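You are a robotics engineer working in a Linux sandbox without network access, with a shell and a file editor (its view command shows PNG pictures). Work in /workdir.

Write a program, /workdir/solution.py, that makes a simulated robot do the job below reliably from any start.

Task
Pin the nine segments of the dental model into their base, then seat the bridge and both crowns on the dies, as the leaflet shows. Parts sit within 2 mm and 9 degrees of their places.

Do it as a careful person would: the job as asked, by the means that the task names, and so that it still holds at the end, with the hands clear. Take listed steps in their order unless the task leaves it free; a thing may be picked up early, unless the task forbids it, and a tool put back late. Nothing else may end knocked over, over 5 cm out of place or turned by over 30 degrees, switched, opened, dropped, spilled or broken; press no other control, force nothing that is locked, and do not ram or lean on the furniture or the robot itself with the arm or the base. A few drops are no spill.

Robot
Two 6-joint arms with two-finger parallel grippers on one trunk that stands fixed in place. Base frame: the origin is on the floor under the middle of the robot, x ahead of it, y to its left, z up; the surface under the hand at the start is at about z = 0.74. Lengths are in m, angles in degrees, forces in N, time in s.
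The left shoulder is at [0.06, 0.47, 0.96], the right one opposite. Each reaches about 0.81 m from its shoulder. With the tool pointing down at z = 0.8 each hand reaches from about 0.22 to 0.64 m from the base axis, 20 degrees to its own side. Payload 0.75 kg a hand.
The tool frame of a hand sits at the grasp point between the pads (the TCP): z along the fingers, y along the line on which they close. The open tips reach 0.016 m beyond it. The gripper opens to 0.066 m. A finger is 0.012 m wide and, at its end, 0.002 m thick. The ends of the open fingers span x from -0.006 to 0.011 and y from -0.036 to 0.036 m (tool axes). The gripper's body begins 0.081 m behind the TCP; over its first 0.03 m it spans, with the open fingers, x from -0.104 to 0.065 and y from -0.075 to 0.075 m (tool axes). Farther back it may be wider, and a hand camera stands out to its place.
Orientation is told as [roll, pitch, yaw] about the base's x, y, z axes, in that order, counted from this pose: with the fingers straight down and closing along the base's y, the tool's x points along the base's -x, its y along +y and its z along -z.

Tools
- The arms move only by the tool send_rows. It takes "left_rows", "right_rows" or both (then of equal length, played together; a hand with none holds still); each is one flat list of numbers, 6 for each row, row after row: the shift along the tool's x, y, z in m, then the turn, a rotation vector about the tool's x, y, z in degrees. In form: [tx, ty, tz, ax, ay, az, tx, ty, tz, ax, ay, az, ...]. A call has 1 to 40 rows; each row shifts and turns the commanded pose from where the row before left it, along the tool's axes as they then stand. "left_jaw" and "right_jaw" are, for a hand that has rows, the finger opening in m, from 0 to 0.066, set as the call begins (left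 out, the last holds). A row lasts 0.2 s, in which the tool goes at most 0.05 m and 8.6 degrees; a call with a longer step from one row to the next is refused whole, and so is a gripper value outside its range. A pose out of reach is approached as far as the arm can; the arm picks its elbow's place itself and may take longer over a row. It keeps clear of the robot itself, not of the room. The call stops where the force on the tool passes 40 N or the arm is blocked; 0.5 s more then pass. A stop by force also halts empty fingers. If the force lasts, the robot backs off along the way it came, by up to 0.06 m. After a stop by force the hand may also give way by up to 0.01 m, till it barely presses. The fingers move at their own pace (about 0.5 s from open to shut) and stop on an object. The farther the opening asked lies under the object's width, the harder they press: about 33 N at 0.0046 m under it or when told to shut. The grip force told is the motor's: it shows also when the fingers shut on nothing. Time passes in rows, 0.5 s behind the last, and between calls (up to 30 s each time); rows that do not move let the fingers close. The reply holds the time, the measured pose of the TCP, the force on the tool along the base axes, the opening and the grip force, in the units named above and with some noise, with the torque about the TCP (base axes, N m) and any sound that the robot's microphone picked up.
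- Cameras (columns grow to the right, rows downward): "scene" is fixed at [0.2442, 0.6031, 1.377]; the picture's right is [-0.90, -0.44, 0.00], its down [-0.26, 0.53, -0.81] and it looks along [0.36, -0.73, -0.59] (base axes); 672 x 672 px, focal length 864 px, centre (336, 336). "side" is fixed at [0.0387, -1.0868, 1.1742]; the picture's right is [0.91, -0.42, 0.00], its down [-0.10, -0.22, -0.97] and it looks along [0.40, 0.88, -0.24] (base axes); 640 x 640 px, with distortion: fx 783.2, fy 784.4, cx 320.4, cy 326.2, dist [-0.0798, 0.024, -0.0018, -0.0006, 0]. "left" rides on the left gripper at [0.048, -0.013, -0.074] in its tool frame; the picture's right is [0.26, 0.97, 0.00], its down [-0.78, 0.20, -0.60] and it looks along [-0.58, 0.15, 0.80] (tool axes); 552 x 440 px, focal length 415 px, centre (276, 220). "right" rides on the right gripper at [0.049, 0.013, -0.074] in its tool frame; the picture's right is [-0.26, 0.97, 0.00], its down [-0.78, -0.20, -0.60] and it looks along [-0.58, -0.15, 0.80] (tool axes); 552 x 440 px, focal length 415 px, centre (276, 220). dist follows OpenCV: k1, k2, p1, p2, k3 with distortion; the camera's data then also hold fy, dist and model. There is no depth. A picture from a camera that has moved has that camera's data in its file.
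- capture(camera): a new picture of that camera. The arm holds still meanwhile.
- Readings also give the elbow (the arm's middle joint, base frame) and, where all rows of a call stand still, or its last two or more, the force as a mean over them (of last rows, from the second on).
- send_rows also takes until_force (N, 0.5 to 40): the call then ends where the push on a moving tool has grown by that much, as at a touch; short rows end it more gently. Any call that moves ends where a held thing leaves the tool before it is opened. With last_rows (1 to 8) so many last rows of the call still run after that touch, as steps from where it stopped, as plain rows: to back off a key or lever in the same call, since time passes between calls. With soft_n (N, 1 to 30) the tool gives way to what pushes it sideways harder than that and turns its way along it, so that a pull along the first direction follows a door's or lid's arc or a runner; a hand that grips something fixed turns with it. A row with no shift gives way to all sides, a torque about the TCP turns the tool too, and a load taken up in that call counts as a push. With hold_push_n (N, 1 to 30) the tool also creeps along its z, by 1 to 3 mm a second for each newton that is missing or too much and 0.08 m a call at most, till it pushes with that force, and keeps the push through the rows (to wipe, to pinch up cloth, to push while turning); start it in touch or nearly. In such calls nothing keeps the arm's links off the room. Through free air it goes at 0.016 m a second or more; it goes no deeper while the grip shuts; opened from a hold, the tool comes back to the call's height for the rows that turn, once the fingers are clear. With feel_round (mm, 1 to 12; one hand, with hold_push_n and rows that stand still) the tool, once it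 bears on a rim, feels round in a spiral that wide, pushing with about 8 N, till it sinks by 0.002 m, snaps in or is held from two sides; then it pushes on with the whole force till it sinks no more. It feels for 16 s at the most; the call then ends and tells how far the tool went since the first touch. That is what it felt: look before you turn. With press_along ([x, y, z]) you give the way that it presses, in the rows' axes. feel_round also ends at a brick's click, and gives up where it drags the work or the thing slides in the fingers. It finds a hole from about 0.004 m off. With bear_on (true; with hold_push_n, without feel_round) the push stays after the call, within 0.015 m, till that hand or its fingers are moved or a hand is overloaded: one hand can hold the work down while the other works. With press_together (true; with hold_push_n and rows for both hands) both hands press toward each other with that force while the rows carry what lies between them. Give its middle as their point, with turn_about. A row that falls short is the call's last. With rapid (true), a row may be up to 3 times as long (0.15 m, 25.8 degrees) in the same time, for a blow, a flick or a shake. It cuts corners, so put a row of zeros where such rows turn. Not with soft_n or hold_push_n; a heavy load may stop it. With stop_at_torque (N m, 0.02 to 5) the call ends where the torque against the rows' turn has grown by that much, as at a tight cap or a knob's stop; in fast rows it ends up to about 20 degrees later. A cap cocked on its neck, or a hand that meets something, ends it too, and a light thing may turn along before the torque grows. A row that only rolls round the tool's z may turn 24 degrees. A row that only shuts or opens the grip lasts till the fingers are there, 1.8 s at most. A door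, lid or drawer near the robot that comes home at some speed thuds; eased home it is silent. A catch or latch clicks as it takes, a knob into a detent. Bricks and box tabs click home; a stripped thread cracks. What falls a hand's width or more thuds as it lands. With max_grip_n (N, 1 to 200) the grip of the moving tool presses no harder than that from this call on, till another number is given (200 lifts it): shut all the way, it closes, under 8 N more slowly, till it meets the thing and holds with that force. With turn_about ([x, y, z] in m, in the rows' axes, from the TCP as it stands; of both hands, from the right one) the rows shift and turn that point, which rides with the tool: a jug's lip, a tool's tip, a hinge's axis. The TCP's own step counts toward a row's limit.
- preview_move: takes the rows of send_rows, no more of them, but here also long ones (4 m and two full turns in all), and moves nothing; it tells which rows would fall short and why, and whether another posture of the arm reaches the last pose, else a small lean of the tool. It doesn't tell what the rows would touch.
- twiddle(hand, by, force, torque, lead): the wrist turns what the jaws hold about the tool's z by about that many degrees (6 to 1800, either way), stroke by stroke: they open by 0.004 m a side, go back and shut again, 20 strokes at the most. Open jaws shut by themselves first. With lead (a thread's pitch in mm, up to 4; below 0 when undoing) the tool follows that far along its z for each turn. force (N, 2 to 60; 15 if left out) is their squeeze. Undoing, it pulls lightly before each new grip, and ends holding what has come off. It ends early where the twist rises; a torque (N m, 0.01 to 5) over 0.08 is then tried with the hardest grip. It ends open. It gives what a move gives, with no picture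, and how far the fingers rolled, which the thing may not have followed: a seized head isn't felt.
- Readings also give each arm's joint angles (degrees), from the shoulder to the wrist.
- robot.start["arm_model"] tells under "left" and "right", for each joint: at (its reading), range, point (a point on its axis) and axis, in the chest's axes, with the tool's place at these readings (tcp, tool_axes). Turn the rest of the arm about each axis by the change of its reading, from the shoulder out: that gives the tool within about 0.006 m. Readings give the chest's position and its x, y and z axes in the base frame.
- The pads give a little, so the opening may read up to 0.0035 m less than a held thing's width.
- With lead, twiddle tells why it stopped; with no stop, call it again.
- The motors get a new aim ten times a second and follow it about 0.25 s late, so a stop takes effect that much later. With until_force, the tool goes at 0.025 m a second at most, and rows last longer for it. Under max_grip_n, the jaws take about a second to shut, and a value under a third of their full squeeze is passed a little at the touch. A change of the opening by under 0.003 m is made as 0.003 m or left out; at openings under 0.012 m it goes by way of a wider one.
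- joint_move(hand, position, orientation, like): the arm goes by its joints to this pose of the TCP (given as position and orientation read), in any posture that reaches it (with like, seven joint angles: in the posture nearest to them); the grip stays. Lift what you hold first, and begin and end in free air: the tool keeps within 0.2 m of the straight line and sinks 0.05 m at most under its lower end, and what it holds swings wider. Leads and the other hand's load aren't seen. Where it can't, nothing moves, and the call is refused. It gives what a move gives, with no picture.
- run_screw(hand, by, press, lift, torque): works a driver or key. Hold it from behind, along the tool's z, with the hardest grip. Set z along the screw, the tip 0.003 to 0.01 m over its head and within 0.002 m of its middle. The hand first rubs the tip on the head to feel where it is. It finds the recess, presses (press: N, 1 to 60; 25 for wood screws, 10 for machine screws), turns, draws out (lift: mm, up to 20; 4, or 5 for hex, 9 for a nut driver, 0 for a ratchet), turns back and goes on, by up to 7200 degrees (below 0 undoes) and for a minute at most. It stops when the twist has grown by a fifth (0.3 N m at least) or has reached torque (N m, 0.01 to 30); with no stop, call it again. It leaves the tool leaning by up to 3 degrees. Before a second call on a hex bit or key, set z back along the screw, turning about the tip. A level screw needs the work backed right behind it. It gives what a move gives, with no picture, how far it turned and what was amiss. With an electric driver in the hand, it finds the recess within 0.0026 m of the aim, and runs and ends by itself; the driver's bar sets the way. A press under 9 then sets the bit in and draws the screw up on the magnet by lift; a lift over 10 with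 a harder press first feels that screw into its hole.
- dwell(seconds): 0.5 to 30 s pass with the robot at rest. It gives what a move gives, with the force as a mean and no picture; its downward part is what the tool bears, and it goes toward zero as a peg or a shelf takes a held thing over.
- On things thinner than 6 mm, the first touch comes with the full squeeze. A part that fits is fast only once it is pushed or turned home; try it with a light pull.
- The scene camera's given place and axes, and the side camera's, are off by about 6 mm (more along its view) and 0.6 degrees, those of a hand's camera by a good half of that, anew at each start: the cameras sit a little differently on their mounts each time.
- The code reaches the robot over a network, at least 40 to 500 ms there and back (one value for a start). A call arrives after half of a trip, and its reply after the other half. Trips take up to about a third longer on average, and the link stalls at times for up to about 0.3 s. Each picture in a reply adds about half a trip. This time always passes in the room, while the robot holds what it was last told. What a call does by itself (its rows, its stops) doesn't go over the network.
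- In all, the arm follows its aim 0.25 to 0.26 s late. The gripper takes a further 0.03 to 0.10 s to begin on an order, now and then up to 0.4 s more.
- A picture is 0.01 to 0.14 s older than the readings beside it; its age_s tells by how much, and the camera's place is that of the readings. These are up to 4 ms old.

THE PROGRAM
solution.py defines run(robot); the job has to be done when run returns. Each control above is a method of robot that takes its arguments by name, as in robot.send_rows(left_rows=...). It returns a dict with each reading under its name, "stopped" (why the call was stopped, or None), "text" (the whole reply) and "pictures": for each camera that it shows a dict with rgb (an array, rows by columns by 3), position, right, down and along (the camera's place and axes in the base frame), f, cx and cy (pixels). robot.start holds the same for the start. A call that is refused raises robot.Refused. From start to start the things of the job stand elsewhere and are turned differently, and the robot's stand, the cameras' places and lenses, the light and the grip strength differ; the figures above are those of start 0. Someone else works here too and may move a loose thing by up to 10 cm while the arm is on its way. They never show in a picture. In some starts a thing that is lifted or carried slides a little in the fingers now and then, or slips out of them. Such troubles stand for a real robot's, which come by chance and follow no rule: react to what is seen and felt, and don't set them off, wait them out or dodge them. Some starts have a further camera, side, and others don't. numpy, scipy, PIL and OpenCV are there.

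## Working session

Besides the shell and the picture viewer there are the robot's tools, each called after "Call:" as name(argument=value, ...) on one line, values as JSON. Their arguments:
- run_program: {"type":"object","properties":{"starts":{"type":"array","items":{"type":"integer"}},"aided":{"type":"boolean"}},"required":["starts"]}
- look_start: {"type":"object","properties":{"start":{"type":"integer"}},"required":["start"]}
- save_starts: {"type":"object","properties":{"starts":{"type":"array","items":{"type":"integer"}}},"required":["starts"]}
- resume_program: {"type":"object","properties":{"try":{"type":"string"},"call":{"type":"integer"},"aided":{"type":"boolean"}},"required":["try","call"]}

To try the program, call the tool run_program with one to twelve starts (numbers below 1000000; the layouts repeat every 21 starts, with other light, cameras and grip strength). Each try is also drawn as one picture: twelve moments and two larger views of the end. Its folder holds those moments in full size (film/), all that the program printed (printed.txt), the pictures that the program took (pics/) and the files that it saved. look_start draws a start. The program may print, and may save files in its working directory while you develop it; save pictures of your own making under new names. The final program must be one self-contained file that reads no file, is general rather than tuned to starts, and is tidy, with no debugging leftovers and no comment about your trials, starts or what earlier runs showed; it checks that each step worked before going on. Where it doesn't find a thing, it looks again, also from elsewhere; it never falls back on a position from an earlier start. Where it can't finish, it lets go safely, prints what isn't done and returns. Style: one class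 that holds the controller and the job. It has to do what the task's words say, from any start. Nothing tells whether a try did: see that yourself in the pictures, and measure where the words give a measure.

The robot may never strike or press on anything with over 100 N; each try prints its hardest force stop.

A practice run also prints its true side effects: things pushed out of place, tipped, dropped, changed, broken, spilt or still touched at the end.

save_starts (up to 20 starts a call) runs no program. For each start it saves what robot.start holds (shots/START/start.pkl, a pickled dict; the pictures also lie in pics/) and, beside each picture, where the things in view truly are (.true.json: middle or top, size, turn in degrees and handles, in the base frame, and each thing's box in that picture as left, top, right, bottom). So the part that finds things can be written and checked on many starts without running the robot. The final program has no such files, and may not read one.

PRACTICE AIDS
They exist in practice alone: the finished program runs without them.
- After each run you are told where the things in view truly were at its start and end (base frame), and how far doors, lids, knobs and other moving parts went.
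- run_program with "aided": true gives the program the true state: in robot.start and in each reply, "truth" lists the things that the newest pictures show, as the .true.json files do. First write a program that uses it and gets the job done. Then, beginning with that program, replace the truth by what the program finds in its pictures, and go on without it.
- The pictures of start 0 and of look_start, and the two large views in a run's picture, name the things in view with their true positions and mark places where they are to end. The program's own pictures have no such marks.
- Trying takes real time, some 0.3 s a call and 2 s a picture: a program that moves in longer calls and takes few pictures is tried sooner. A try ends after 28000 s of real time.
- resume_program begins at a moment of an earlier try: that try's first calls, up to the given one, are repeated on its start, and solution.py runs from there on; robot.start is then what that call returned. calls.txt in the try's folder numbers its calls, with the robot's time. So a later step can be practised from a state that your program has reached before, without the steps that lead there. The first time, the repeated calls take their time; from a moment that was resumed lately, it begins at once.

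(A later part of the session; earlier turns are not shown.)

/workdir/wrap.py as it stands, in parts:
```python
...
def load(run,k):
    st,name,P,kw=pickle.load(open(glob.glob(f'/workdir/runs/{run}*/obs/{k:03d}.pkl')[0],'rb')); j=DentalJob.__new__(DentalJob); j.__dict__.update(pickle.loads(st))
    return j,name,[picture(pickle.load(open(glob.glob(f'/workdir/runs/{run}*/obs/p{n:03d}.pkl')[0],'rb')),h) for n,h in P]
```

```bash
cd /workdir && sed -n 420,900p job.py
```

```text
    return points[..., :2] / np.maximum(points[..., 2:], 1.) * picture.focal + picture.centre


def rays_through(picture, pixels):
    return unit(np.c_[(pixels - picture.centre) / picture.focal, np.ones(len(pixels))])


def colours_at(image, pixels):
    pixels = pixels.astype(np.float32)
    return cv2.remap(image, pixels[..., 0], pixels[..., 1], cv2.INTER_LINEAR, borderMode=cv2.BORDER_REPLICATE)


def in_view(picture, pixels, border=4):
    return np.all((pixels > border) & (pixels < picture.size - 1 - border), axis=-1)


def cast(bodies, origin, rays):
    """For each ray the first (body, piece) that it meets, (-1, -1) for none, and that piece's tint."""
    depths, hits, tints = np.full(len(rays), np.inf), np.full((len(rays), 2), -1), np.zeros((len(rays), 4))
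    for number, (place, shape) in enumerate(bodies):
        start, directions = put(inverse(place), origin), rays @ place[:3, :3]
        for index, solid in enumerate(shape.solids):
            toward = solid.centre - start
            near = np.flatnonzero(toward @ toward - np.maximum(directions @ toward, 0) ** 2 < solid.radius ** 2)
            if len(near):
                found = entry(solid.planes, start, directions[near])
                first = (found > 0) & (found < depths[near])
                depths[near[first]], hits[near[first]], tints[near[first]] = found[first], (number, index), solid.tint
    return hits, tints


def agreement(changes, tints):
    """How far changes of colour go the expected ways."""
    return (changes * tints[..., :3]).sum(-1) + np.abs(changes).mean(-1) * np.abs(tints[..., 3])


def find_edges(picture, pixels, normals, tints, reach):
    """How far along each normal the colour changes most steeply in the expected way, and whether it does at all."""
    steps = np.arange(-reach - 2, reach + 2.1, .5)
    colours = colours_at(picture.image, pixels[:, None] + normals[:, None] * steps[:, None])
    inner, outer = (colours[:, :-4] + colours[:, 1:-3]) / 2, (colours[:, 3:-1] + colours[:, 4:]) / 2
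    # Ratios of colours hold in light and shade alike.
    gates = np.clip(agreement(np.log((inner + 10) / (outer + 10)), tints[:, None]) / .08, 0, 1)
    scores = np.linalg.norm(inner - outer, axis=2) * gates / np.minimum(5 + (inner + outer).mean(2) / 25, 11)
    # A glossy thing has glints within, so its outermost edge counts.
    peaks = np.pad((scores[:, 1:-1] >= scores[:, :-2]) & (scores[:, 1:-1] > scores[:, 2:]), ((0, 0), (1, 1)))
    clear = np.tanh(scores / 2.5) ** 2 * peaks
    outermost = clear * np.cumprod(1 - .8 * clear[:, ::-1], 1)[:, ::-1] / (1 - .8 * clear)
    merits = np.where(tints[:, 3:] != 0, outermost, scores) * np.exp(-.5 * (steps[2:-2] / (reach + 1)) ** 2)
    best = np.clip(merits.argmax(1), 1, scores.shape[1] - 2)
    before, peak, after = (scores[np.arange(len(best)), best + i] for i in (-1, 0, 1))
    between = np.clip(.5 * (before - after) / np.minimum(before - 2 * peak + after, -1e-6), -1, 1)
    return steps[best + 2] + .5 * between, peak > 1


# ----------------------------------------------------------------------------------------------------- the job

FRAMES = [hand + kind for hand in SIDE for kind in ('', ' joints', ' camera')] + list(SHAPES)
SLOT = {name: slice(6 * i, 6 * i + 6) for i, name in enumerate(FRAMES)}
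SWAY, IN_SLOT, IN_SEAT = spread(1., .3), spread((.2, .2, .1), (.5, .5, 1)), spread(.2, .7)
CRUISE, BASE_FOOT, FAR_EDGE = BENCH + 88, 70., 600.
GRIP_FORCE, EMPTY, SUPPORT_WIDTH, AWKWARD = 25., .8, 48., 6.3
STROKE, HOVER, DRIFT = 11., 1.4, .27


class Trouble(Exception):
    """A step did not work."""


class DentalJob:
    """The controller of both arms and the job that it does."""

    def __init__(self, robot):
        self.robot = robot
        self.reply = robot.start
        self.random = np.random.default_rng(0)
        self.joints = {hand: read_joints(robot.start, hand) for hand in SIDE}
        self.offsets = {hand: np.zeros(6) for hand in SIDE}
        self.parent, self.local = {}, {}
        self.covariance = np.zeros((6 * len(FRAMES),) * 2)
        self.command, self.mount = {}, {}
        self.leaning = {hand: np.zeros(6) for hand in SIDE}
        self.trail = {hand: np.r_[SAG, FRICTION] for hand in SIDE}
        self.trail_doubt = {hand: np.diag(np.radians([.05] + [.25] * 5 + [.1, .2] + [.1] * 4) ** 2) for hand in SIDE}
        self.done, self.turned = set(), set()
        for hand in SIDE:
            self.mount[hand] = inverse(forward(hand, self.joints[hand])[0]) @ camera_pose(robot.start['pictures'][hand])
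            self.assume(hand, None, np.eye(4), SWAY)
            self.assume(hand + ' camera', hand, self.mount[hand], spread((3, 3, 5), .2))
            self.covariance[SLOT[hand + ' joints'], SLOT[hand + ' joints']] = np.diag(np.radians([1.5, 1, 1, 3, 3, 1.5]) ** 2)

    # ------------------------------------------------------------------------------------ where things are

    def assume(self, name, parent, place, covariance):
        """Forgets what was known of a frame and puts it at a place in its parent."""
        self.parent[name], self.local[name] = parent, place
        self.covariance[SLOT[name]] = self.covariance[:, SLOT[name]] = 0
        self.loosen(name, covariance)

    def loosen(self, name, covariance):
        self.covariance[SLOT[name], SLOT[name]] += covariance

    def slacken(self, name, degrees):
        """Allows for a thing's having turned so far: a support on the bench, a held part mostly about the pads."""
        if name in SUPPORTS:
            self.loosen(name, spread(np.array([.6, .6, 0]) * degrees, .4 * UP * degrees))
        elif self.parent[name] in SIDE:
            to_pads = adjoint(inverse(self.local[name]) @ at(*NIB))
            self.loosen(name, to_pads @ spread(.06 * degrees, PARTS[name].give * degrees * [.4, 1, .4]) @ to_pads.T)
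        else:
            self.loosen(name, spread(.15 * degrees, PARTS[name].give * degrees))

    def world(self, name):
        if name in SIDE:
            return forward(name, self.joints[name] + self.offsets[name])[0] @ self.local[name]
        return self.world(self.parent[name]) @ self.local[name] if self.parent[name] else self.local[name]

    def twists(self, name):
        """How each error of the estimate would move a frame."""
        twists = self.twists(self.parent[name]) if self.parent[name] else np.zeros((6, len(self.covariance)))
        twists[:, SLOT[name]] = adjoint(self.world(name))
        if name in SIDE:
            twists[:, SLOT[name + ' joints']] = forward(name, self.joints[name] + self.offsets[name])[1]
        return twists

    def relative_twists(self, name, viewer):
        return adjoint(inverse(self.world(name))) @ (self.twists(name) - self.twists(viewer))

    def hand_over(self, name, parent):
        """From now on the part moves with another parent."""
        change = np.eye(len(self.covariance))
        change[SLOT[name]] = self.relative_twists(name, parent)
        self.covariance = change @ self.covariance @ change.T
        self.parent[name], self.local[name] = parent, inverse(self.world(parent)) @ self.world(name)

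    def snapshot(self):
        return dict(self.parent), dict(self.local), dict(self.offsets), self.covariance.copy()

    def restore(self, snapshot, correction=None):
        self.parent, self.local, self.offsets, self.covariance = (kept.copy() for kept in snapshot)
        if correction is not None:
            self.local = {name: place @ step(correction[SLOT[name]]) for name, place in self.local.items()}
            self.offsets = {hand: old + correction[SLOT[hand + ' joints']] for hand, old in self.offsets.items()}

    def opening(self, hand):
        return self.reply[hand + '_grip_width'] * 1e3

    def things(self, without=()):
        """(pose, model) of all things that stand somewhere."""
        return [(self.world(name), shape) for name, shape in SHAPES.items()
                if name in self.local and self.parent[name] not in SIDE and name not in without]

    # ---------------------------------------------------------------------------------------------- seeing

    def capture(self, hand):
        shot = self.robot.capture(camera=hand)['pictures'][hand]
        # The joints creep, so the camera's own place is fresher than the last move's readings.
        joints = solve_arm(hand, camera_pose(shot) @ inverse(self.mount[hand]))
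        self.joints[hand] = self.joints[hand] if joints is None else joints
        self.loosen(hand, spread(.08, .05))
        return SimpleNamespace(hand=hand, camera=hand + ' camera', image=shot['rgb'].astype(np.float32), focal=shot['f'],
                               centre=np.array([shot['cx'], shot['cy']]) - .5, size=np.array(shot['rgb'].shape[1::-1]))

    def outline(self, picture, names):
        """Points where the named things' outlines should show in the picture, and the change of colour there."""
        scene = [(name, self.world(name), shape) for name, shape in SHAPES.items() if name in self.local]
        for hand in SIDE:
            body = fingers if hand == picture.hand else whole_hand
            scene += [(hand, *piece) for piece in body(self.world(hand), self.opening(hand))]
        camera = self.world(picture.camera)
        found = []
        for number, (name, place, shape) in enumerate(scene):
            if name in names:
                view = inverse(camera) @ place
                points, turn = put(view, shape.points), view[:3, :3].T
                facing = [(points * (normals @ turn)).sum(1) < 0 for normals in (shape.normals, shape.next_normals)]
                rim = (facing[0] != facing[1]) & (points[:, 2] > 30) & in_view(picture, project(picture, points))
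                if name in SIDE:
                    rim &= shape.points[:, 2] > -20
                points, runs = points[rim], shape.runs[rim] @ turn
                across = np.cross(points, runs)
                across *= np.sign((across * ((shape.normals + shape.next_normals)[rim] @ turn)).sum(1))[:, None]
                lengths = np.linalg.norm(project(picture, points + runs) - project(picture, points), axis=1)
                found.append(np.c_[points, across, lengths, np.full(len(points), number), shape.owners[rim]])
        found = np.vstack(found)
        points, across, owners = found[:, :3], found[:, 3:6], found[:, 7:].astype(int)
        across = across / (np.linalg.norm(across[:, :2], axis=1, keepdims=True) + 1e-9)
        pixels, normals = project(picture, points), across[:, :2]
        probes = np.vstack([pixels + normals * out for out in (-2.5, -.4, 2.)])
        hits, tints = cast([body[1:] for body in scene], camera[:3, 3], rays_through(picture, probes) @ camera[:3, :3].T)
        hits, tints = hits.reshape(3, -1, 2), tints.reshape(3, -1, 4)
        hiding = np.array([name in SIDE and name not in names for name, _, _ in scene] + [False])
        change = np.c_[(tints[1] - tints[2])[:, :3], tints[1:, :, 3].max(0)]
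        keep = (hits[1] == owners).all(1) & ~hiding[hits[..., 0]].any(0) & (tints[1] != tints[2]).any(1)
        points, across = points[keep], across[keep]
        slopes = picture.focal / points[:, 2:] * across @ camera[:3, :3].T
        return SimpleNamespace(
            names=np.array([name for name, _, _ in scene])[owners[keep, 0]], points=put(camera, points),
            pixels=pixels[keep], normals=normals[keep], weights=np.minimum(found[keep, 6] / 2, 1),
            tints=(change[keep] / np.abs(change[keep]).sum(1, keepdims=True) ** .5).astype(np.float32),
            slopes=np.c_[slopes, np.cross(put(camera, points), slopes)])

    def search(self, names, pictures):
        """A correction that brings the first named thing, with those on it, near its outline in the pictures."""
        place = self.world(names[0])
        twists = self.relative_twists(names[0], pictures[0].camera)
        root = np.linalg.cholesky(twists @ self.covariance @ twists.T + spread(.01, .01))
        views, stiffness = [], np.zeros((6, 6))
        for picture in pictures:
            outline = self.outline(picture, names)
            if len(outline.points):
                some = self.random.choice(len(outline.points), 160, p=outline.weights / outline.weights.sum())
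                to_camera, points = inverse(self.world(picture.camera)), outline.points[some]
                pixels = outline.pixels[some]
                moves = np.array([project(picture, put(to_camera, points + twist[:3] + np.cross(twist[3:], points))) - pixels
                                  for twist in (adjoint(place) @ root).T * .01]) / .01
                views.append((picture, pixels, outline.normals[some], outline.tints[some], moves.astype(np.float32)))
                stiffness += np.einsum('ink,jnk->ij', moves, moves) / 160 / len(pictures)
        widest = np.sqrt(np.linalg.eigvalsh(stiffness)[-1])
        guesses = self.random.standard_normal((int(np.clip(400 * widest, 600, 9000)), 6)) * 1.5
        guesses[0] = 0
        for radius in (7, 5, 3.5, 2.5, 2, 1.5, 1.5)[0 if widest > 8 else 2:]:
            scores = -.004 * (guesses ** 2).sum(1)
            for picture, pixels, normals, tints, moves in views:
                image = cv2.GaussianBlur(picture.image, (0, 0), radius / 2.5)
                moved = pixels + np.tensordot(guesses, moves, 1)
                inner, outer = (colours_at(image, moved + normals * out) for out in (-radius, radius))
                contrast = agreement(inner - outer, tints) / ((inner + outer) @ np.full(3, 1 / 6, np.float32) + 25)
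                scores += (np.tanh(contrast / .3).clip(-.3) * in_view(picture, moved, 0)).mean(1) / len(views)
            best = guesses[np.argsort(-scores)[:40]]
            scatter = np.linalg.cholesky(np.linalg.inv(2 * np.eye(6) + stiffness / (.4 * radius) ** 2))
            guesses = np.vstack([best, np.repeat(best, 20, 0) + self.random.standard_normal((800, 6)) @ scatter.T])
        return self.covariance @ twists.T @ np.linalg.solve(root.T, best[0])

    def shown(self, names, pictures):
        """The share of the named things' outlines that the pictures show where they are expected."""
        found = total = 0.
        for picture in pictures:
            outline = self.outline(picture, names)
            if len(outline.points):
                misses, sharp = find_edges(picture, outline.pixels, outline.normals, outline.tints, 2)
                found += outline.weights @ (sharp & (np.abs(misses) < 1))
                total += outline.weights.sum()
        return found / max(total, 20)

    def weigh_edges(self, picture, names, reach, correction):
        """What the edges near the outlines tell of the estimate's errors: an information matrix and vector."""
        information, pull = np.zeros_like(self.covariance), np.zeros(len(self.covariance))
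        outline = self.outline(picture, names)
        if not len(outline.points):
            return information, pull
        misses, sharp = find_edges(picture, outline.pixels, outline.normals, outline.tints, reach)
        weights = outline.weights * sharp / (1 + (misses / (.3 * reach + .1)) ** 2) ** 2 / .5 ** 2
        for name in set(outline.names):
            mine = outline.names == name
            rows = outline.slopes[mine] @ (self.twists(name) - self.twists(picture.camera))
            # Blur and tint may swell or shift an outline as a whole, which tells nothing of its pose.
            bias = np.c_[np.ones(mine.sum()), outline.normals[mine]]
            weighted = weights[mine, None] * bias
            taken_up = np.linalg.solve(bias.T @ weighted + np.diag(np.array([.3, .15, .15]) ** -2), weighted.T)
            weighing = weights[mine] * rows.T - rows.T @ weighted @ taken_up
            information += weighing @ rows
            pull += weighing @ (misses[mine] + rows @ correction)
        return information, pull

    def observe(self, name, *pictures, least=.5):
        """Fits a thing, and the parts on it, to the pictures. Returns the share of the outline that was found;
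        with less than the least share the estimate stays as it was and 0 is returned."""
        names = [name] + [part for part in PARTS if self.parent.get(part) == name]
        before = self.snapshot()
        correction = self.search(names, pictures)
        for reach in (4, 3, 2, 2, 2):
            self.restore(before, correction)
            information, pull = map(sum, zip(*(self.weigh_edges(each, names, reach, correction) for each in pictures)))
            covariance = np.linalg.solve(np.eye(len(pull)) + self.covariance @ information, self.covariance)
            correction = covariance @ pull
        self.restore(before, correction)
        self.covariance = (covariance + covariance.T) / 2
        share = self.shown(names, pictures)
        if share < least:
            self.restore(before)
        return share * (share >= least)

    def best_fit(self, name, pictures, suppose, options, least=.5, enough=.8, discount=1.):
        """Supposes one option after another and fits a thing to the pictures, till a fit is good enough. Keeps the
        best fit, counting later ones at a discount, and returns its share."""
        before = self.snapshot()
        best = 0., 0., before
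        for number, option in enumerate(options):
            self.restore(before)
            suppose(option)
            share = self.observe(name, *pictures, least=least)
            if share * discount ** number > best[0]:
                best = share * discount ** number, share, self.snapshot()
            if share > enough:
                break
        self.restore(best[2])
        return best[1]

    def follow(self, name, pictures):
        """Fits a thing to the pictures; if they don't agree well, allows for its having moved farther."""
        limits = dict(least=.4, enough=.6, discount=.85) if name in SUPPORTS else dict(discount=.955)
        return self.best_fit(name, pictures, lambda degrees: self.slacken(name, degrees), (0, 5, 14), **limits)

    def likely_places(self, name, picture):
        """Where a support's footprint shows best in the picture, laid flat on the bench."""
        support, cell = SUPPORTS[name], 2.5
        solid = support.shape.solids[0]
        x, y = np.meshgrid(np.arange(240, 800, cell), np.arange(-500, 500, cell), indexing='ij')
        camera = self.world(picture.camera)
        points = np.dstack([x, y, np.full(x.shape, support.top + solid.corners[:, 2].mean())])
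        pixels = project(picture, put(inverse(camera), points))
        rays = unit(points.reshape(-1, 3) - camera[:3, 3])
        hits, _ = cast(fingers(self.world(picture.hand), self.opening(picture.hand)), camera[:3, 3], rays)
        seen = cv2.erode((in_view(picture, pixels) & (hits[:, 0] < 0).reshape(x.shape)).astype(np.float32), np.ones((5, 5)))
        flat = colours_at(cv2.GaussianBlur(picture.image, (0, 0), .8), pixels)
        level = np.log(flat + 10) @ np.float32(support.hue)
        around = cv2.blur(level * seen, (13, 13)) / (cv2.blur(seen, (13, 13)) + 1e-3)
        level = np.tanh((level - around) / .25) * seen
        scores = []
        for yaw in support.yaws:
            kernel = np.zeros((91, 91), np.float32)
            corners = put(at(0, 0, 0, yaw), solid.corners)[:, 1::-1] / cell + 45
            border = cv2.convexHull(corners.round().astype(np.int32))
            cv2.drawContours(kernel, [border], 0, 1, 2 if name == 'base' else cv2.FILLED)
            scores.append(cv2.filter2D(level.astype(np.float32), -1, kernel - cv2.blur(kernel, (9, 9))))
        best, turned = np.max(scores, 0), np.argmax(scores, 0)
        if name != 'base':
            best[y * SIDE[support.hand] < -40] = 0
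        for other in SUPPORTS.keys() & self.local.keys() - {name}:
            best[covers(SHAPES[other], put(inverse(self.world(other)), points))] = 0
        for _ in range(7):
            spot = np.unravel_index(best.argmax(), best.shape)
            best[np.hypot(x - x[spot], y - y[spot]) < 25] = 0
            yield at(x[spot], y[spot], support.top, support.yaws[turned[spot]])

    def spot(self, name, picture):
        """Looks for a support all over the picture."""
        def suppose(place):
            for part_name, part in PARTS.items():
                if part.support == name and part_name not in self.local:
                    self.assume(part_name, name, part.slot, IN_SLOT)
            self.assume(name, None, place, spread((25, 25, .5), (.1, .1, 5)))
            # The place was taken from this picture, so it shares the camera's error.
            twists = self.relative_twists(name, picture.camera)
            sight = unit(put(inverse(place), self.world(picture.camera)[:3, 3]))
            rows = np.vstack([np.cross(sight, np.eye(3)) @ twists[:3], twists[5] * 100])
            gain = self.covariance @ rows.T @ np.linalg.inv(rows @ self.covariance @ rows.T + 5 ** 2 * np.eye(4))
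            self.covariance -= gain @ rows @ self.covariance
        return self.best_fit(name, [picture], suppose, list(self.likely_places(name, picture)), least=.6)

    # ---------------------------------------------------------------------------------------------- moving

    def note(self, reply):
        """Takes in new readings. What was learnt of an arm in one posture fades as it moves to another."""
        self.reply = reply
        for hand in SIDE:
            joints = read_joints(reply, hand)
            travel, self.joints[hand] = np.abs(joints - self.joints[hand]), joints
            keep = np.exp(-max(travel.sum() - .006, 0) / 3)
            self.local[hand] = step(keep * gap(np.eye(4), self.local[hand]))
            self.covariance[SLOT[hand]] *= keep
            self.covariance[:, SLOT[hand]] *= keep
            self.loosen(hand, (1 - keep ** 2) * SWAY)
            self.trail_doubt[hand] += np.diag(min(travel.max(), .4) ** 1.4 * np.r_[.004, [.016] * 5, [.004] * 6]) ** 2

    def joints_for(self, hand, tool):
        """The readings at which the tool truly has this pose."""
        joints = solve_arm(hand, tool @ inverse(self.local[hand]))
        if joints is None:
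            raise Trouble(f'a pose is out of the {hand} arm\'s reach')
        return joints - self.offsets[hand]

    def lead(self, hand, goal, ways):
        """The command that holds the joints at a goal against their weight, and against friction along the ways."""
        command = goal + trail_terms(hand, goal, ways) @ self.trail[hand]
        command[2] = max(command[2], np.radians(14))
        return command

    def learn_trail(self, hand, start, ways):
        """Notes how far the joints that slid stayed behind their command."""
        joints, doubt = self.joints[hand], self.trail_doubt[hand]
        rows = trail_terms(hand, joints, ways)
        surprise = solve_arm(hand, self.command[hand]) - joints - rows @ self.trail[hand]
        slid = (np.abs(ways) == 1) & ((ways * (joints - start) > np.radians(.15)) | (ways * surprise > 0))
        tool, twists, _ = forward(hand, joints)
        scatter = np.linalg.solve(adjoint(inverse(tool)) @ twists, spread(.45, .2) ** .5)[slid]
        rows, noise = rows[slid], scatter @ scatter.T + np.radians(.025) ** 2 * np.eye(slid.sum())
        gain = doubt @ rows.T @ np.linalg.inv(rows @ doubt @ rows.T + noise)
        self.trail[hand] += gain @ surprise[slid]
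        doubt -= gain @ rows @ doubt

    def order(self, control, **arguments):
        """Calls one of the robot's controls and takes in its reply."""
        try:
            self.note(control(**arguments))
        except self.robot.Refused as refusal:
            raise Trouble(f'a move was refused ({refusal})') from None
        if self.reply['stopped']:
            raise Trouble(f'a move was stopped ({self.reply["stopped"]})')

    def set_jaws(self, hand, opening, rows=3, **options):
        self.order(self.robot.send_rows, **{hand + '_rows': [0.] * 6 * rows, hand + '_jaw': opening / 1e3}, **options)

    def command_joints(self, hand, joints):
        tool = forward(hand, joints)[0]
        position = (tool[:3, 3] / 1e3).round(4).tolist()
        orientation = Rotation.from_matrix(tool[:3, :3] @ DOWN).as_euler('xyz', degrees=True).round(1).tolist()
        self.command[hand] = tool_from(position, orientation)
        self.order(self.robot.joint_move, hand=hand, position=position, orientation=orientation,
                   like=np.insert(np.degrees(joints), 2, 0).tolist())

    def swing(self, hand, tool):
        """A move by the joints through free air."""
        goal = self.joints_for(hand, tool)
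        self.leaning[hand] = np.sign(goal - self.joints[hand])
        self.command_joints(hand, self.lead(hand, goal, self.leaning[hand]))

    def move(self, hand, tool, learn=False):
        """A short straight move. Where the shoulder has to turn back, the joints first take up their slack, so that
        all set off together."""
        start, goal = self.joints[hand], self.joints_for(hand, tool)
        ways = np.clip((goal - start) / DECISIVE * 8, -1, 1)
        if ways[1] * self.leaning[hand][1] < -.5:
            self.command_joints(hand, self.lead(hand, start, ways * [.5, .75, .2, 0, 0, 0]))
        self.command_joints(hand, self.lead(hand, goal, ways))
        self.leaning[hand] = ways
        if learn:
            self.learn_trail(hand, start, ways)

    def turn_joints(self, hand, turns):
        """Turns some joints a little. The others get a command amid their friction, where its scatter is not felt."""
        self.leaning[hand] = np.where(turns, np.sign(turns), -.2 * self.leaning[hand])
        self.command_joints(hand, self.lead(hand, self.joints[hand] + turns, self.leaning[hand]))

    def rates(self, hand, point):
        """How a point of the hand moves and turns with each joint."""
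        return adjoint(at(*-point)) @ forward(hand, self.joints[hand] + self.offsets[hand])[1]

    def way_up(self, hand, tool, pivot, rise):
        """The tool's twist for a rise of the pivot, with just so much of a turn about it that no joint rests on
        the way: a resting joint sticks, and would keep its error."""
        turns = np.radians(.4) * np.array(list(product(range(-6, 7), repeat=3)))
        ways = np.c_[np.tile(rise, (len(turns), 1)), turns] @ adjoint(at(*pivot)).T
        least = np.abs(ways @ np.linalg.inv(forward(hand, self.joints_for(hand, tool))[1]).T / DECISIVE).min(1)
        best = np.argmax(least.clip(max=1.3) - 10 * np.linalg.norm(turns, axis=1))
        return adjoint(inverse(tool)) @ ways[best]

    def stroke(self, hand, tool, way):
        """Goes up the way and down it to a pose. Like strokes trail alike, so each teaches the next."""
        self.move(hand, tool @ step(way), learn=np.linalg.norm(gap(self.world(hand), tool)[:3]) < 5)
        self.move(hand, tool, learn=True)
        return np.linalg.norm(put(self.world(hand), NIB) - put(tool, NIB))

    def lift(self, hand, height):
        start = self.world(hand)
        for rise in (12, height):
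            self.move(hand, within_reach(hand, raised(start, rise), 4))

    def apart(self, hand, tools, other_tool):
        """The least room between the hands, truly and by their readings, which the robot's own guard goes by."""
        def read(side, tool):
            return forward(side, self.joints_for(side, tool))[0]
        room = np.inf
        for mine, other in ((tools, other_tool), ([read(hand, tool) for tool in tools], read(OTHER[hand], other_tool))):
            body = [piece for tool in mine for piece in whole_hand(tool, 30)]
            room = min(room, clearance(body, cloud(whole_hand(other, 66), 6)))
        return room

    def route(self, hand, tool):
        """Stops on a way to a pose that leads over the top of everything on the bench."""
        def high(place):
            return within_reach(hand, raised(place, max(0., CRUISE + self.hanging(hand) - put(place, NIB)[2])), 12)
        start = self.world(hand)
        first, last = (self.joints_for(hand, high(place)) + self.offsets[hand] for place in (start, tool))
        count = int(np.degrees(np.abs(last - first) * [1, 1, 1, 1, 1, .5]).max() / 22) + 1
        stops = [high(forward(hand, joints)[0] @ self.local[hand]) for joints in np.linspace(first, last, count + 1)]
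        rising, sinking = stops[0][2, 3] > start[2, 3] + 8, stops[-1][2, 3] > tool[2, 3] + 8
        return stops[:int(rising)] + stops[1:count + int(sinking)] + [tool]

    def travel(self, hand, tool, opening=None):
```

```bash
cd /workdir && sed -n 900,1365p job.py
```

```text
    def travel(self, hand, tool, opening=None):
        """Goes to a pose and sets the jaws on the way; the other hand makes way if need be."""
        stops, other = self.route(hand, tool), OTHER[hand]
        if clearance([piece for stop in stops for piece in whole_hand(stop, 66)],
                     cloud(whole_hand(self.world(other), 66), 6)) < 18:
            for stop in self.route(other, self.lookout(other)):
                self.swing(other, stop)
        for stop in stops[:-1]:
            self.swing(hand, stop)
        if opening is not None and abs(opening - self.opening(hand)) > 3:
            self.set_jaws(hand, opening)
        self.swing(hand, tool)

    def hanging(self, hand):
        """How far a held part reaches below the fingers."""
        held = [(self.world(name), SHAPES[name]) for name in PARTS if self.parent.get(name) == hand]
        return put(self.world(hand), NIB)[2] - cloud(held)[:, 2].min() - 6 if held else 0.

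    # -------------------------------------------------------------------------------------------- planning

    def looking_at(self, hand, target, azimuth, tilt, distance, low=8.):
        """The tool pose that shows the target a little beyond the middle of the picture, clear of the fingers."""
        ahead = put(self.local[hand + ' camera'], distance * np.array([0, -np.sin(np.radians(low)), np.cos(np.radians(low))]))
        tools = [pose(rotation, target - rotation @ ahead) for rotation in (aimed(azimuth, lean) for lean in range(tilt, 46, 3))]
        return next((tool for tool in tools if reach_left(hand, tool) > 25), tools[-1])

    def strain(self, hand, tools):
        """A cost that rises toward the ends of the arm's reach and the wrist's straight posture."""
        cost = 0.
        for tool in tools:
            joints = solve_arm(hand, tool) if reach_left(hand, tool) > 3 else None
            if joints is None or joints[2] - self.offsets[hand][2] < np.radians(18) or abs(joints[5]) > np.radians(160):
                return np.inf
            cost = max(cost, 60 / reach_left(hand, tool) + max(0., 25 - np.degrees(joints[4])) / 4)
        return cost

    def grips(self, name, source):
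        """(cost, tool pose in the part's axes) of the grips that reach both the source and the seat, best first."""
        part, hand, seat = PARTS[name], PARTS[name].hand, self.world('base') @ PARTS[name].seat
        options = []
        for azimuth, tilt in product(range(0, 360, 5), range(25, 61, 5)):
            rotation = aimed(azimuth, tilt)
            for hold in part.holds:
                grip = pose(rotation, hold - rotation @ NIB)
                if min(reach_left(hand, place @ grip) for place in (source, seat)) < 3:
                    break
                cost = self.strain(hand, [raised(place @ grip, z) for place in (source, seat) for z in (0, 40)])
                options.append((cost + abs(tilt - 32) / 12 + max(tilt - 45, 0) ** 2 / 25 + np.hypot(*hold[:2]) / 10, grip))
        return sorted(options, key=lambda option: option[0])

    def plan_grip(self, name):
        """The best way to hold a part for both taking and setting it; its cost is infinite if there is none."""
        part = PARTS[name]
        source, seat = self.world(name), self.world('base') @ part.seat
        points = cloud(self.things(without=[name]), 2)
        best = SimpleNamespace(cost=np.inf, grip=None)
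        for cost, grip in self.grips(name, source):
            if cost >= best.cost:
                break
            middle, width, skew = pinch(part.shape.points, grip)
            cost += (max(skew, pinch(part.shape.points, raised(grip, -.7))[2]) / 8) ** 2
            if cost >= best.cost or width < 2:
                continue
            grip = grip @ at(0, middle, 0)
            wide = loosened(width) if self.parent[name] == 'base' else width + 15
            cost += max(release_height(seat @ grip, width, points) - 1, 0) * 6 / part.depth
            if (cost < best.cost and overlap(fingers(source @ grip, wide), points, .5) < 0
                    and all(overlap([(place @ grip, PALM)], points, 6) < 0 for place in (source, seat))):
                best = SimpleNamespace(cost=cost, grip=grip, width=width, wide=wide)
        return best

    def plan_turn(self, name):
        """A place for a support, a little turned and shifted, at which its parts are best in reach, and a grip
        across the support that brings it there."""
        hand, shape, start = SUPPORTS[name].hand, SHAPES[name], self.world(name)
        parts = [part for part in PARTS if self.parent[part] == name]
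        others = self.things(without=[name, *parts])

        def room(place):
            points = put(place, shape.points[::3])
            from_foot = np.linalg.norm((points - self.world('base')[:3, 3])[:, :2], axis=1).min() - BASE_FOOT
            return np.minimum([clearance(others, points), from_foot, FAR_EDGE - points[:, 0].max()], 15)
        options = []
        for turn, (x, y) in product((-20, -10, 0, 10, 20), product((-22, 0, 22), repeat=2)):
            place = at(x, y, 0) @ start @ at(0, 0, 0, turn)
            if np.all(room(place) >= room(start)):
                costs = [(self.grips(part, place @ self.local[part]) or [[np.inf]])[0][0] for part in parts]
                options.append((sum(costs) + abs(turn) / 50 + np.hypot(x, y) / 100, place))
        points = cloud(others, 3)
        handles = [at(0, 0, BENCH + 3 - start[2, 3]) @ pose(aimed(azimuth, tilt)) @ at(*-NIB)
                   for azimuth, tilt in product((0, 180), (15, 25, 35))]
        for cost, place in sorted(options, key=lambda option: option[0]):
            strains = [self.strain(hand, [raised(each @ handle, z) for each in (start, place) for z in (0, 40)])
                       if all(overlap(whole_hand(each @ handle, 66), points, 2) < 0 for each in (start, place)) else np.inf
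                       for handle in handles]
            if cost + min(strains) < np.inf:
                return place, handles[np.argmin(strains)]
        self.turned.add(name)
        raise Trouble(f'there is no better place for the {name}')

    def plan_watch(self, name, tool):
        """A pose for the free hand from which it sees the part go into its seat."""
        part, hand = PARTS[name], OTHER[PARTS[name].hand]
        seat = self.world('base') @ part.seat
        target = put(seat, (0, 0, 8))
        points = cloud(self.things(), 6)
        first_sight = unit(put(tool @ self.local[part.hand + ' camera'], (0, 0, 0)) - target)
        marks = put(raised(seat, part.depth / 2), part.shape.points[part.shape.points[:, 2] >= 0][::25])
        screens = self.things() + whole_hand(raised(tool, part.depth / 2), 8) + [(raised(seat, part.depth / 2), part.shape)]
        options = []
        for azimuth, tilt, distance in product(range(5, 96, 15), (5, 18, 30), (190, 230, 280, 340)):
            watch = self.looking_at(hand, target, -SIDE[hand] * azimuth, tilt, distance)
            eye = put(watch @ self.local[hand + ' camera'], (0, 0, 0))
            options.append((distance / 100 + self.strain(hand, [watch]) / 4 + 4 * (unit(eye - target) @ first_sight) ** 2, watch, eye))
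        best = np.inf, None
        for cost, watch, eye in sorted(options, key=lambda option: option[0]):
            if cost >= best[0]:
                break
            if (overlap(whole_hand(watch, 66), points, 18) < 0
                    and self.apart(part.hand, [tool, raised(tool, 45)], watch) > 28):
                cost += 4 * np.mean(cast(screens, eye, unit(marks - eye))[0][:, 0] != len(screens) - 1)
                best = min(best, (cost, watch), key=lambda option: option[0])
        if best[1] is None:
            raise Trouble(f'there is no place from which to watch the {name}')
        return best[1]

    # --------------------------------------------------------------------------------------------- the work

    def lookout(self, hand, number=0):
        """Poses high over a hand's side of the bench."""
        x, y, azimuth = ((500, 210, -5), (520, 90, 25), (450, 300, -20), (600, 200, 15))[number]
        return self.looking_at(hand, np.array([x, y * SIDE[hand], BENCH]), -SIDE[hand] * azimuth, -5, 420, low=3)

    def find(self, name, hand=None, first=0):
        """Looks for a support from one lookout after another."""
        hand = hand or SUPPORTS[name].hand
        for number in np.roll(range(4), -first):
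            self.travel(hand, self.lookout(hand, number), 66)
            if self.spot(name, self.capture(hand)):
                return
        raise Trouble(f'the {name} is not to be seen')

    def calibrate(self, hand):
        """Finds how a hand's camera sits, from the outline of the fingers."""
        for number, opening in enumerate((30, 44, 20, 36)):
            self.travel(hand, self.lookout(hand, number), opening)
            if self.best_fit(hand, [self.capture(hand)], lambda _: None, range(4), least=.82, enough=1):
                return
        raise Trouble(f'the {hand} camera does not show the fingers')

    def prepare(self):
        """Calibrates the hand cameras on the fingers and the arms on the base, and finds all things."""
        for hand in SIDE:
            self.calibrate(hand)
        self.find('base', first=1)
        for hand in ('right', 'left'):
            for azimuth, tilt, distance in ((35, 5, 260), (70, 25, 170), (20, 22, 170)):
                self.travel(hand, self.looking_at(hand, self.world('base')[:3, 3], -SIDE[hand] * azimuth, tilt, distance), 66)
                self.observe('base', self.capture(hand))
            for name, support in SUPPORTS.items():
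                if name != 'base' and support.hand == hand:
                    self.find(name)

    def approach(self, hand, target, azimuth=None):
        """Brings a hand's camera near a point: from an azimuth if that is in easy reach, else from the shoulder."""
        azimuths = [np.degrees(np.arctan2(*(target - shoulder(hand))[1::-1]))]
        tools = [self.looking_at(hand, target, each, 12, 190) for each in [azimuth] * (azimuth is not None) + azimuths]
        self.travel(hand, next((tool for tool in tools if self.strain(hand, [tool]) < np.inf), tools[-1]), 60)

    def sees(self, name):
        """Measures a standing part, and what it stands on, with its hand's camera; tells whether it is there."""
        pictures = [self.capture(PARTS[name].hand)]
        return self.follow(self.parent[name], pictures) > 0 and self.shown([name], pictures) > .35

    def look_at_part(self, name):
        if not self.sees(name):
            raise Trouble(f'the {name} is not where it was')

    def look_over(self, name):
        """Takes a near look at a part and plans its grip. A support that has been moved is looked for anew."""
        hand, support = PARTS[name].hand, self.parent[name]
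        for again in (False, True):
            if support != 'base':
                if again:
                    self.find(support)
                self.slacken(support, 2.5)
            grip = self.plan_grip(name).grip
            azimuth = None if grip is None else np.degrees(np.arctan2(*(self.world(name) @ grip)[1::-1, 2]))
            self.approach(hand, put(self.world(name), 10 * UP), azimuth)
            if self.sees(name):
                return self.plan_grip(name)
        raise Trouble(f'the {name} is not where it was')

    def turn_support(self, name):
        """Takes a support across its width and slides it to a handier place."""
        hand, start = SUPPORTS[name].hand, self.world(name)
        place, handle = self.plan_turn(name)
        self.travel(hand, raised(start @ handle, 45), 66)
        if not self.follow(name, [self.capture(hand)]):
            raise Trouble(f'the {name} is not where it was')
        start = self.world(name)
        for height in (20, 5, 0):
            self.move(hand, raised(start @ handle, height), learn=True)
        self.turn_joints(hand, np.zeros(6))
        self.set_jaws(hand, 0, rows=6, max_grip_n=GRIP_FORCE)
        if abs(self.opening(hand) - SUPPORT_WIDTH) < 5:
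            self.turned.add(name)
            self.assume(name, None, place, spread((4, 4, .5), (.1, .1, 3)))
            for share in (.25, .5, .75, 1):
                self.move(hand, start @ step(gap(start, place) * share) @ handle)
        self.set_jaws(hand, 66)
        self.lift(hand, 45)

    def close_on(self, name, plan):
        """Brings the open fingers to a part's hold and shuts them on it."""
        hand = PARTS[name].hand
        self.travel(hand, raised(self.world(name) @ plan.grip, 16), plan.wide)
        self.look_at_part(name)
        way = self.way_up(hand, self.world(name) @ plan.grip, put(self.world(name) @ plan.grip, NIB), 7 * UP)
        self.stroke(hand, raised(self.world(name) @ plan.grip, 4), way)
        self.look_at_part(name)
        extra = 0.
        for _ in range(7):
            for _ in range(5):
                if self.stroke(hand, raised(self.world(name) @ plan.grip, extra), way) < .75:
                    break
            self.turn_joints(hand, np.zeros(6))
            self.look_at_part(name)
            tool = raised(self.world(name) @ plan.grip, extra)
            miss = put(self.world(hand), NIB) - put(tool, NIB)
            print('   grip miss', miss)
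            if np.linalg.norm(miss) < 1.3 and abs(miss[2]) < .7 and abs(miss @ tool[:3, 1]) < .9:
                self.set_jaws(hand, 0, rows=6, max_grip_n=GRIP_FORCE)
                print('   width', self.opening(hand), plan.width, 0)
                if EMPTY < self.opening(hand) < plan.width + .2:
                    return
                # Jaws that stay too wide have caught something under the hold.
                extra += .5 * (self.opening(hand) > EMPTY)
                self.set_jaws(hand, plan.wide)
                self.slacken(name, 2)
        raise Trouble(f'the fingers get no hold on the {name}')

    def take(self, name):
        """Picks a part up."""
        hand, support = PARTS[name].hand, self.parent[name]
        plan = self.look_over(name)
        print('   cost', plan.cost)
        if plan.cost > AWKWARD and support != 'base' and support not in self.turned:
            self.turn_support(support)
            plan = self.look_over(name)
        if plan.cost == np.inf:
            raise Trouble(f'there is no way to hold the {name}')
        self.close_on(name, plan)
        self.hand_over(name, hand)
        self.loosen(name, spread(.6, .3))
        self.slacken(name, 3)
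        self.lift(hand, 30)
        if self.opening(hand) < EMPTY or not self.follow(name, [self.capture(hand)]):
            raise Trouble(f'the {name} is not in the hand')

    def seat_of(self, name):
        """Where a part is to end; crowns follow their dies, which have some play."""
        shifts = [put(self.world(die), stump(die)) - put(self.seat_of(die), stump(die)) for die in PARTS[name].dies]
        return at(*np.mean(shifts or [np.zeros(3)], 0)) @ self.world('base') @ PARTS[name].seat

    def look_at_seat(self, name, degrees):
        """Measures a part and the base with both cameras. Returns the part's twist from its seat."""
        pictures = [self.capture(hand) for hand in (PARTS[name].hand, OTHER[PARTS[name].hand])]
        self.slacken(name, degrees)
        for picture in pictures[::-1]:
            self.observe('base', picture)
        if not self.follow(name, pictures):
            raise Trouble(f'the {name} is not to be seen at its seat')
        twist = gap(self.seat_of(name), self.world(name))
        print('   at seat', twist[:3], np.degrees(twist[3:]))
        return twist

    def away(self, name):
        """The direction in which a part's seat is free."""
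        return self.seat_of(name)[:3, 0] * PARTS[name].free_side

    def tool_over_seat(self, name, height, aside=0.):
        """The tool pose that holds a part over its seat, so far away from the segment before it."""
        return at(*(height * UP + aside * self.away(name))) @ self.seat_of(name) @ inverse(self.local[name])

    def feet_errors(self, name):
        """How far a held part's pins or mouths are from the middles of what takes them."""
        return put(self.world(name), PARTS[name].feet) - put(raised(self.seat_of(name), PARTS[name].depth), PARTS[name].feet)

    def slant(self, name):
        """Where a held part goes for each mm that it sinks by the shoulder alone, and that joint's turn for it."""
        rate = self.rates(PARTS[name].hand, put(self.world(name), PARTS[name].feet[0]))[:3, 1]
        return rate / -rate[2], -1 / rate[2]

    def aim(self, name, nudge):
        """Strokes down to just over the seat till the part would go in by the shoulder alone; tells whether it would."""
        part, hand = PARTS[name], PARTS[name].hand
        mouth = put(self.seat_of(name), part.feet.mean(0) + part.depth * UP)
        way = self.way_up(hand, self.tool_over_seat(name, part.depth), mouth, STROKE * (UP + DRIFT * self.away(name)))
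        margin, looked = 4., False
        for count in range(24):
            slant = self.slant(name)[0]
            tool = at(*(nudge - slant * (HOVER + .5))) @ self.tool_over_seat(name, part.depth - .5 + margin, .15 + .6 * margin)
            error = self.stroke(hand, tool, way)
            if not margin and (not looked or error > 2):
                self.look_at_seat(name, 2)
                self.order(self.robot.dwell, seconds=.5)
                looked = True
            errors = self.feet_errors(name)
            height = errors[0, 2]
            misses = np.linalg.norm((errors + slant * (height + .5) - nudge - .15 * self.away(name))[:, :2], axis=1)
            print('   aim', margin, (errors + slant * (height + .5) - nudge).ravel()[:2], misses, 'height %.1f' % height)
            if not margin and height < 3 and misses[0] < .4 + .01 * count and misses.max() < .6 + .01 * count:
                return True
            margin = min(error, 4) * (error > 1.5)
        return False

    def enter(self, name):
        """Lowers an aimed part by the shoulder alone, a path that is known exactly; tells whether it went in."""
        for _ in range(3):
            height = self.feet_errors(name)[0, 2]
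            self.turn_joints(PARTS[name].hand, np.eye(6)[1] * self.slant(name)[1] * (height + 2.5))
            now = self.feet_errors(name)[0, 2]
            print('   enter', self.feet_errors(name).ravel())
            if now < -1.3 or height - now < .3 and now < .2:
                break
        self.look_at_seat(name, 2)
        return self.feet_errors(name)[0, 2] < -1

    def sink(self, name):
        """Lowers an entered part as far as the fingers have room; tells whether it is deep enough to be let go."""
        part, hand = PARTS[name], PARTS[name].hand
        room = release_height(self.tool_over_seat(name, 0), self.opening(hand) + PAD_GIVE, cloud(self.things(), 2))
        lowest = np.clip(room, .3 * part.depth, .5 * part.depth)
        print('   room', room)
        for _ in range(3):
            twist = gap(self.seat_of(name), self.world(name))
            if twist[2] < lowest + 1:
                break
            held = put(self.world(hand), NIB)
            shift = put(self.tool_over_seat(name, lowest), NIB) - held
            rates = self.rates(hand, held)[:3, 1:3]
            self.turn_joints(hand, np.r_[0, np.linalg.lstsq(rates, shift, rcond=None)[0], 0, 0, 0])
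            if twist[2] - self.look_at_seat(name, 2)[2] < .4:
                break
        twist = gap(self.seat_of(name), self.world(name))
        return twist[2] < .68 * part.depth and np.degrees(np.linalg.norm(twist[3:])) < 10

    def set_down(self, name):
        part, hand = PARTS[name], PARTS[name].hand
        self.travel(OTHER[hand], self.plan_watch(name, self.tool_over_seat(name, 0)), 66)
        self.travel(hand, self.tool_over_seat(name, part.depth + 22, 5))
        for attempt in range(8):
            self.look_at_seat(name, 3)
            nudge = .4 * (attempt > 1) * np.array([np.cos(2.4 * attempt), np.sin(2.4 * attempt), 0])
            if self.aim(name, nudge) and self.enter(name) and self.sink(name):
                break
            height = gap(self.seat_of(name), self.world(name))[2]
            if height < part.depth - 2:
                self.move(hand, raised(self.world(hand), part.depth + 2 - height))
            self.move(hand, at(*(18 * UP + 4 * self.away(name))) @ self.world(hand))
        else:
            raise Trouble(f'the {name} does not go in')
        print('   free', gap(self.seat_of(name), self.world(name))[2])
        self.hand_over(name, 'base')
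        self.set_jaws(hand, loosened(self.opening(hand) + PAD_GIVE))
        self.lift(hand, 30)
        self.set_jaws(hand, 40)

    def is_seated(self, name):
        """Looks with both cameras where a part that was let go over its seat has come to rest."""
        part, last = PARTS[name], self.local[name]
        pictures = [self.capture(hand) for hand in (OTHER[part.hand], part.hand)]
        for picture in pictures:
            self.observe('base', picture)
        guesses = [(part.seat, spread((.5, .5, 2), 2)), (last, spread((1, 1, 3), 4 * part.give)),
                   (last, spread(3, 12 * part.give))]
        if not self.best_fit(name, pictures, lambda guess: self.assume(name, 'base', *guess), guesses, discount=.93):
            raise Trouble(f'the {name} is not to be seen at its seat')
        twist = gap(self.seat_of(name), self.world(name))
        print('   SEATED', name, twist[:3], np.degrees(twist[3:]))
        return np.linalg.norm(twist[:3]) < 1.6 and np.degrees(np.linalg.norm(twist[3:])) < 7.5

    def press(self, name):
        """Pushes a part that stands proud home with the shut fingers."""
        hand, corners = PARTS[name].hand, PARTS[name].shape.points
        top = corners[corners[:, 2] > corners[:, 2].max() - 1.5]
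        top = top[np.linalg.norm(top - top.mean(0), axis=1).argmin()] if np.ptp(top[:, 0]) > 12 else top.mean(0)
        touch, home = (at(*put(place, top) - put(self.world(hand), NIB)) @ self.world(hand)
                       for place in (self.world(name), self.seat_of(name)))
        self.set_jaws(hand, 0)
        for tool in (raised(touch, 10), raised(touch, 4), raised(home, -2)):
            self.move(hand, tool)
        self.lift(hand, 35)
        self.set_jaws(hand, 40)

    def recover(self, name):
        """Gets the hand clear after a step that did not work, and finds out where the part is."""
        part, hand = PARTS[name], PARTS[name].hand
        held = self.parent[name] == hand and self.opening(hand) > EMPTY
        if not held:
            self.set_jaws(hand, max(self.opening(hand), 14))
        if put(self.world(hand), NIB)[2] < CRUISE:
            self.lift(hand, 30)
        if held:
            self.slacken(name, 10)
            self.follow(name, [self.capture(hand)])
        elif self.parent[name] != part.support:
            self.assume(name, part.support, part.slot, IN_SLOT)

    def fit(self, name):
        """Brings a part into its seat, going on from wherever a step that did not work has left it."""
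        upset = False
        for _ in range(6):
            try:
                if upset:
                    self.recover(name)
                upset = False
                if self.parent[name] not in SIDE:
                    self.take(name)
                self.set_down(name)
                seated = self.is_seated(name)
                if not seated and np.hypot(*gap(self.seat_of(name), self.world(name))[:2]) < 2.5:
                    self.press(name)
                    seated = self.is_seated(name)
                if seated:
                    self.assume(name, 'base', PARTS[name].seat, IN_SEAT)
                    self.done.add(name)
                    return
            except Trouble as trouble:
                print(f'Trying again: {trouble}.')
                upset = True
        raise Trouble(f'the {name} could not be fitted')

    def withdraw(self, hand):
        """Lays down what a hand still holds, and takes the hand clear."""
        for name in PARTS:
            if self.parent.get(name) == hand and self.opening(hand) > EMPTY:
                over = at(*self.world(PARTS[name].support)[:3, 3] - self.world(name)[:3, 3]) @ self.world(hand)
                over = within_reach(hand, over, 20)
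                body = whole_hand(over, 30) + [(over @ self.local[name], SHAPES[name])]
                rest = raised(over, overlap(body, cloud(self.things()), 1))
                self.travel(hand, raised(rest, 15))
                self.move(hand, rest)
                self.hand_over(name, PARTS[name].support)
                self.set_jaws(hand, 30)
        self.travel(hand, self.lookout(hand), 66)

    def run(self):
        try:
            self.prepare()
            for name in PARTS:
                self.fit(name)
        except Trouble as trouble:
            print(f'Giving up: {trouble}.')
        for hand in SIDE:
            try:
                self.withdraw(hand)
            except Trouble as trouble:
                print(f'The {hand} hand is not clear: {trouble}.')
        missing = [name for name in PARTS if name not in self.done]
        print('Not done: ' + ', '.join(missing) + '.' if missing else 'All twelve parts are seated.')


def run(robot):
    DentalJob(robot).run()
```

```bash
cd /workdir && cat dv.py | head -60; python3 -c "
import pickle
s=pickle.load(open('shots/12/start.pkl','rb'))
for c in ('left','right'):
    print({k:v for k,v in s['pictures'][c].items() if k!='rgb'})
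print({k:v for k,v in s.items() if k.startswith('right')})
"; ls runs | tail -8; cat sm.py
```

```text
import pickle,json,glob,time,sys,os
from job import *
np.set_printoptions(precision=2,suppress=True,linewidth=200)
def truth(L): return {(('left stand' if t['centre'][1]>0 else 'right stand') if t['name']=='die stand' else 'tile' if t['name']=='mixing tile' else t['name']):t for t in L}
def things(n):
    t={}
    for f in glob.glob(f'/workdir/shots/{n}/pics/*.true.json'): t.update(truth(json.load(open(f))['things']))
    return t
def offline(n=0): return DentalJob(SimpleNamespace(start=pickle.load(open(f'/workdir/shots/{n}/start.pkl','rb'))))
def furnish(j,t):
    j.assume('base',None,at(540,-30,783.7),spread(1,1))
    for k in ('left stand','right stand','tile'): j.assume(k,None,at(t[k]['centre'][0]*1e3,t[k]['centre'][1]*1e3,SUPPORTS[k].top,t[k]['yaw']),spread(1,1))
    for k,p in PARTS.items(): j.assume(k,p.support,p.slot,spread(.2,.5))
def angles(T):
    z=T[:3,2]; return round(np.degrees(np.arctan2(z[1],z[0]))),round(np.degrees(np.arccos(-z[2])))
def show(T): return np.r_[T[:3,3],Rotation.from_matrix(T[:3,:3]).as_euler('xyz',degrees=True)]
def draw(p,k=2):
    im=cv2.resize(p.image[...,::-1].astype(np.uint8),None,fx=k,fy=k,interpolation=cv2.INTER_CUBIC)
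    for o,m,f in getattr(p,'all_marks',[]) or ([p.marks] if hasattr(p,'marks') else []):
        for (u,v),ok in zip(o.pixels,f&(np.abs(m)<1)): cv2.circle(im,(int(((u+.5)*k-.5)*8),int(((v+.5)*k-.5)*8)),5,(0,255,0) if ok else (0,0,255),-1,cv2.LINE_AA,3)
    return im
def picture(shot,hand): return SimpleNamespace(hand=hand,camera=hand+' camera',image=shot['rgb'].astype(np.float32),focal=shot['f'],centre=np.array([shot['cx'],shot['cy']])-.5,size=np.array(shot['rgb'].shape[1::-1]))
{'position': array([0.2973, 0.063 , 1.0995]), 'right': array([-0.2515,  0.9676,  0.0215]), 'down': array([0.7851, 0.1909, 0.5892]), 'along': array([ 0.566 ,  0.1649, -0.8077]), 'f': 415.4, 'cx': 276.0, 'cy': 220.0, 'age_s': 0.116}
{'position': array([ 0.3874, -0.2902,  1.0621]), 'right': array([ 0.2515,  0.9678, -0.0142]), 'down': array([ 0.7882, -0.1963,  0.5832]), 'along': array([ 0.5616, -0.1579, -0.8122]), 'f': 415.4, 'cx': 276.0, 'cy': 220.0, 'age_s': 0.113}
{'right_position': [0.4344, -0.3043, 0.9877], 'right_orientation': [-0.5, 1.1, 0.2], 'right_wrist_force': [0.3, -0.1, 0.0], 'right_moment': [-0.05, -0.04, -0.01], 'right_grip_width': 0.066, 'right_grasp_force': 0.1, 'right_joint angles': [23.9, 11.6, 0.0, 88.8, 0.0, 80.8, 23.6], 'right_elbow': [0.1681, -0.4219, 1.2419]}
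032_start6
033_start6
034_start0
034_start12
034_start19
034_start6
035_start6
036_start6
"""sm.py runs: one line per part"""
import sys,glob,re
ALL='-a' in sys.argv
for run in sys.argv[1:]:
  for d in sorted(glob.glob(f'runs/{run}*')):
    T=open(d+'/full.txt').read(); print(d[5:],*[l for l in T.split('== ')[0].split('\n') if 'FAIL' in l or '##' in l or '!!' in l or 'Giving' in l])
    short=[]
    for blk in T.split('== ')[1:]:
        L=blk.split('\n'); out=L[0].split()[0]+'@'+L[0].split()[2]; n=0
        for l in L[1:]:
            s=l.split()
            if not s: continue
            f=[float(x) for x in re.findall(r'-?\d+\.\d*(?:e-?\d+)?',l)]
            if s[0]=='width': out+=' w%.1f/%.1f'%tuple(f[:2])
            elif s[0]=='grip': out+=' g'
            elif s[0]=='aim': n+=1; last=f
            elif s[0]=='enter':
                if n: out+=' | a%d(%.1f,%.1f)'%(n,last[1],last[2]); n=0
                out+=' e%.1f'%f[2]
            elif s[0]=='at': seat=f
            elif s[0]=='room': out+=' IN(%.1f,%.1f) r%.1f'%(seat[0],seat[1],f[0])
            elif s[0]=='free': out+=' rel%.1f'%f[0]
            elif s[0]=='SEATED': out+=' S[%.1f %.1f %.1f|%.0f %.0f %.0f]'%tuple(f[:6])
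            elif s[0]=='!!' or s[0]=='##' or 'Trouble:' in l or s[0] in('Trying','Giving') or 'Error' in l: out+=' <'+l.strip()[:110]+'>'
        tries=out.count('|')-out.count('S['); odd='<' in out or tries>2 or out.count(' g')>3 or out.count(' w')!=1 or out.count('S[')!=1
        if odd or ALL: print('  ',out+(' a%d..'%n if n else ''))
        else: short.append('%s%d/%d'%(L[0][:2],out.count(' g'),tries))
    print('   ok:',*short)
```

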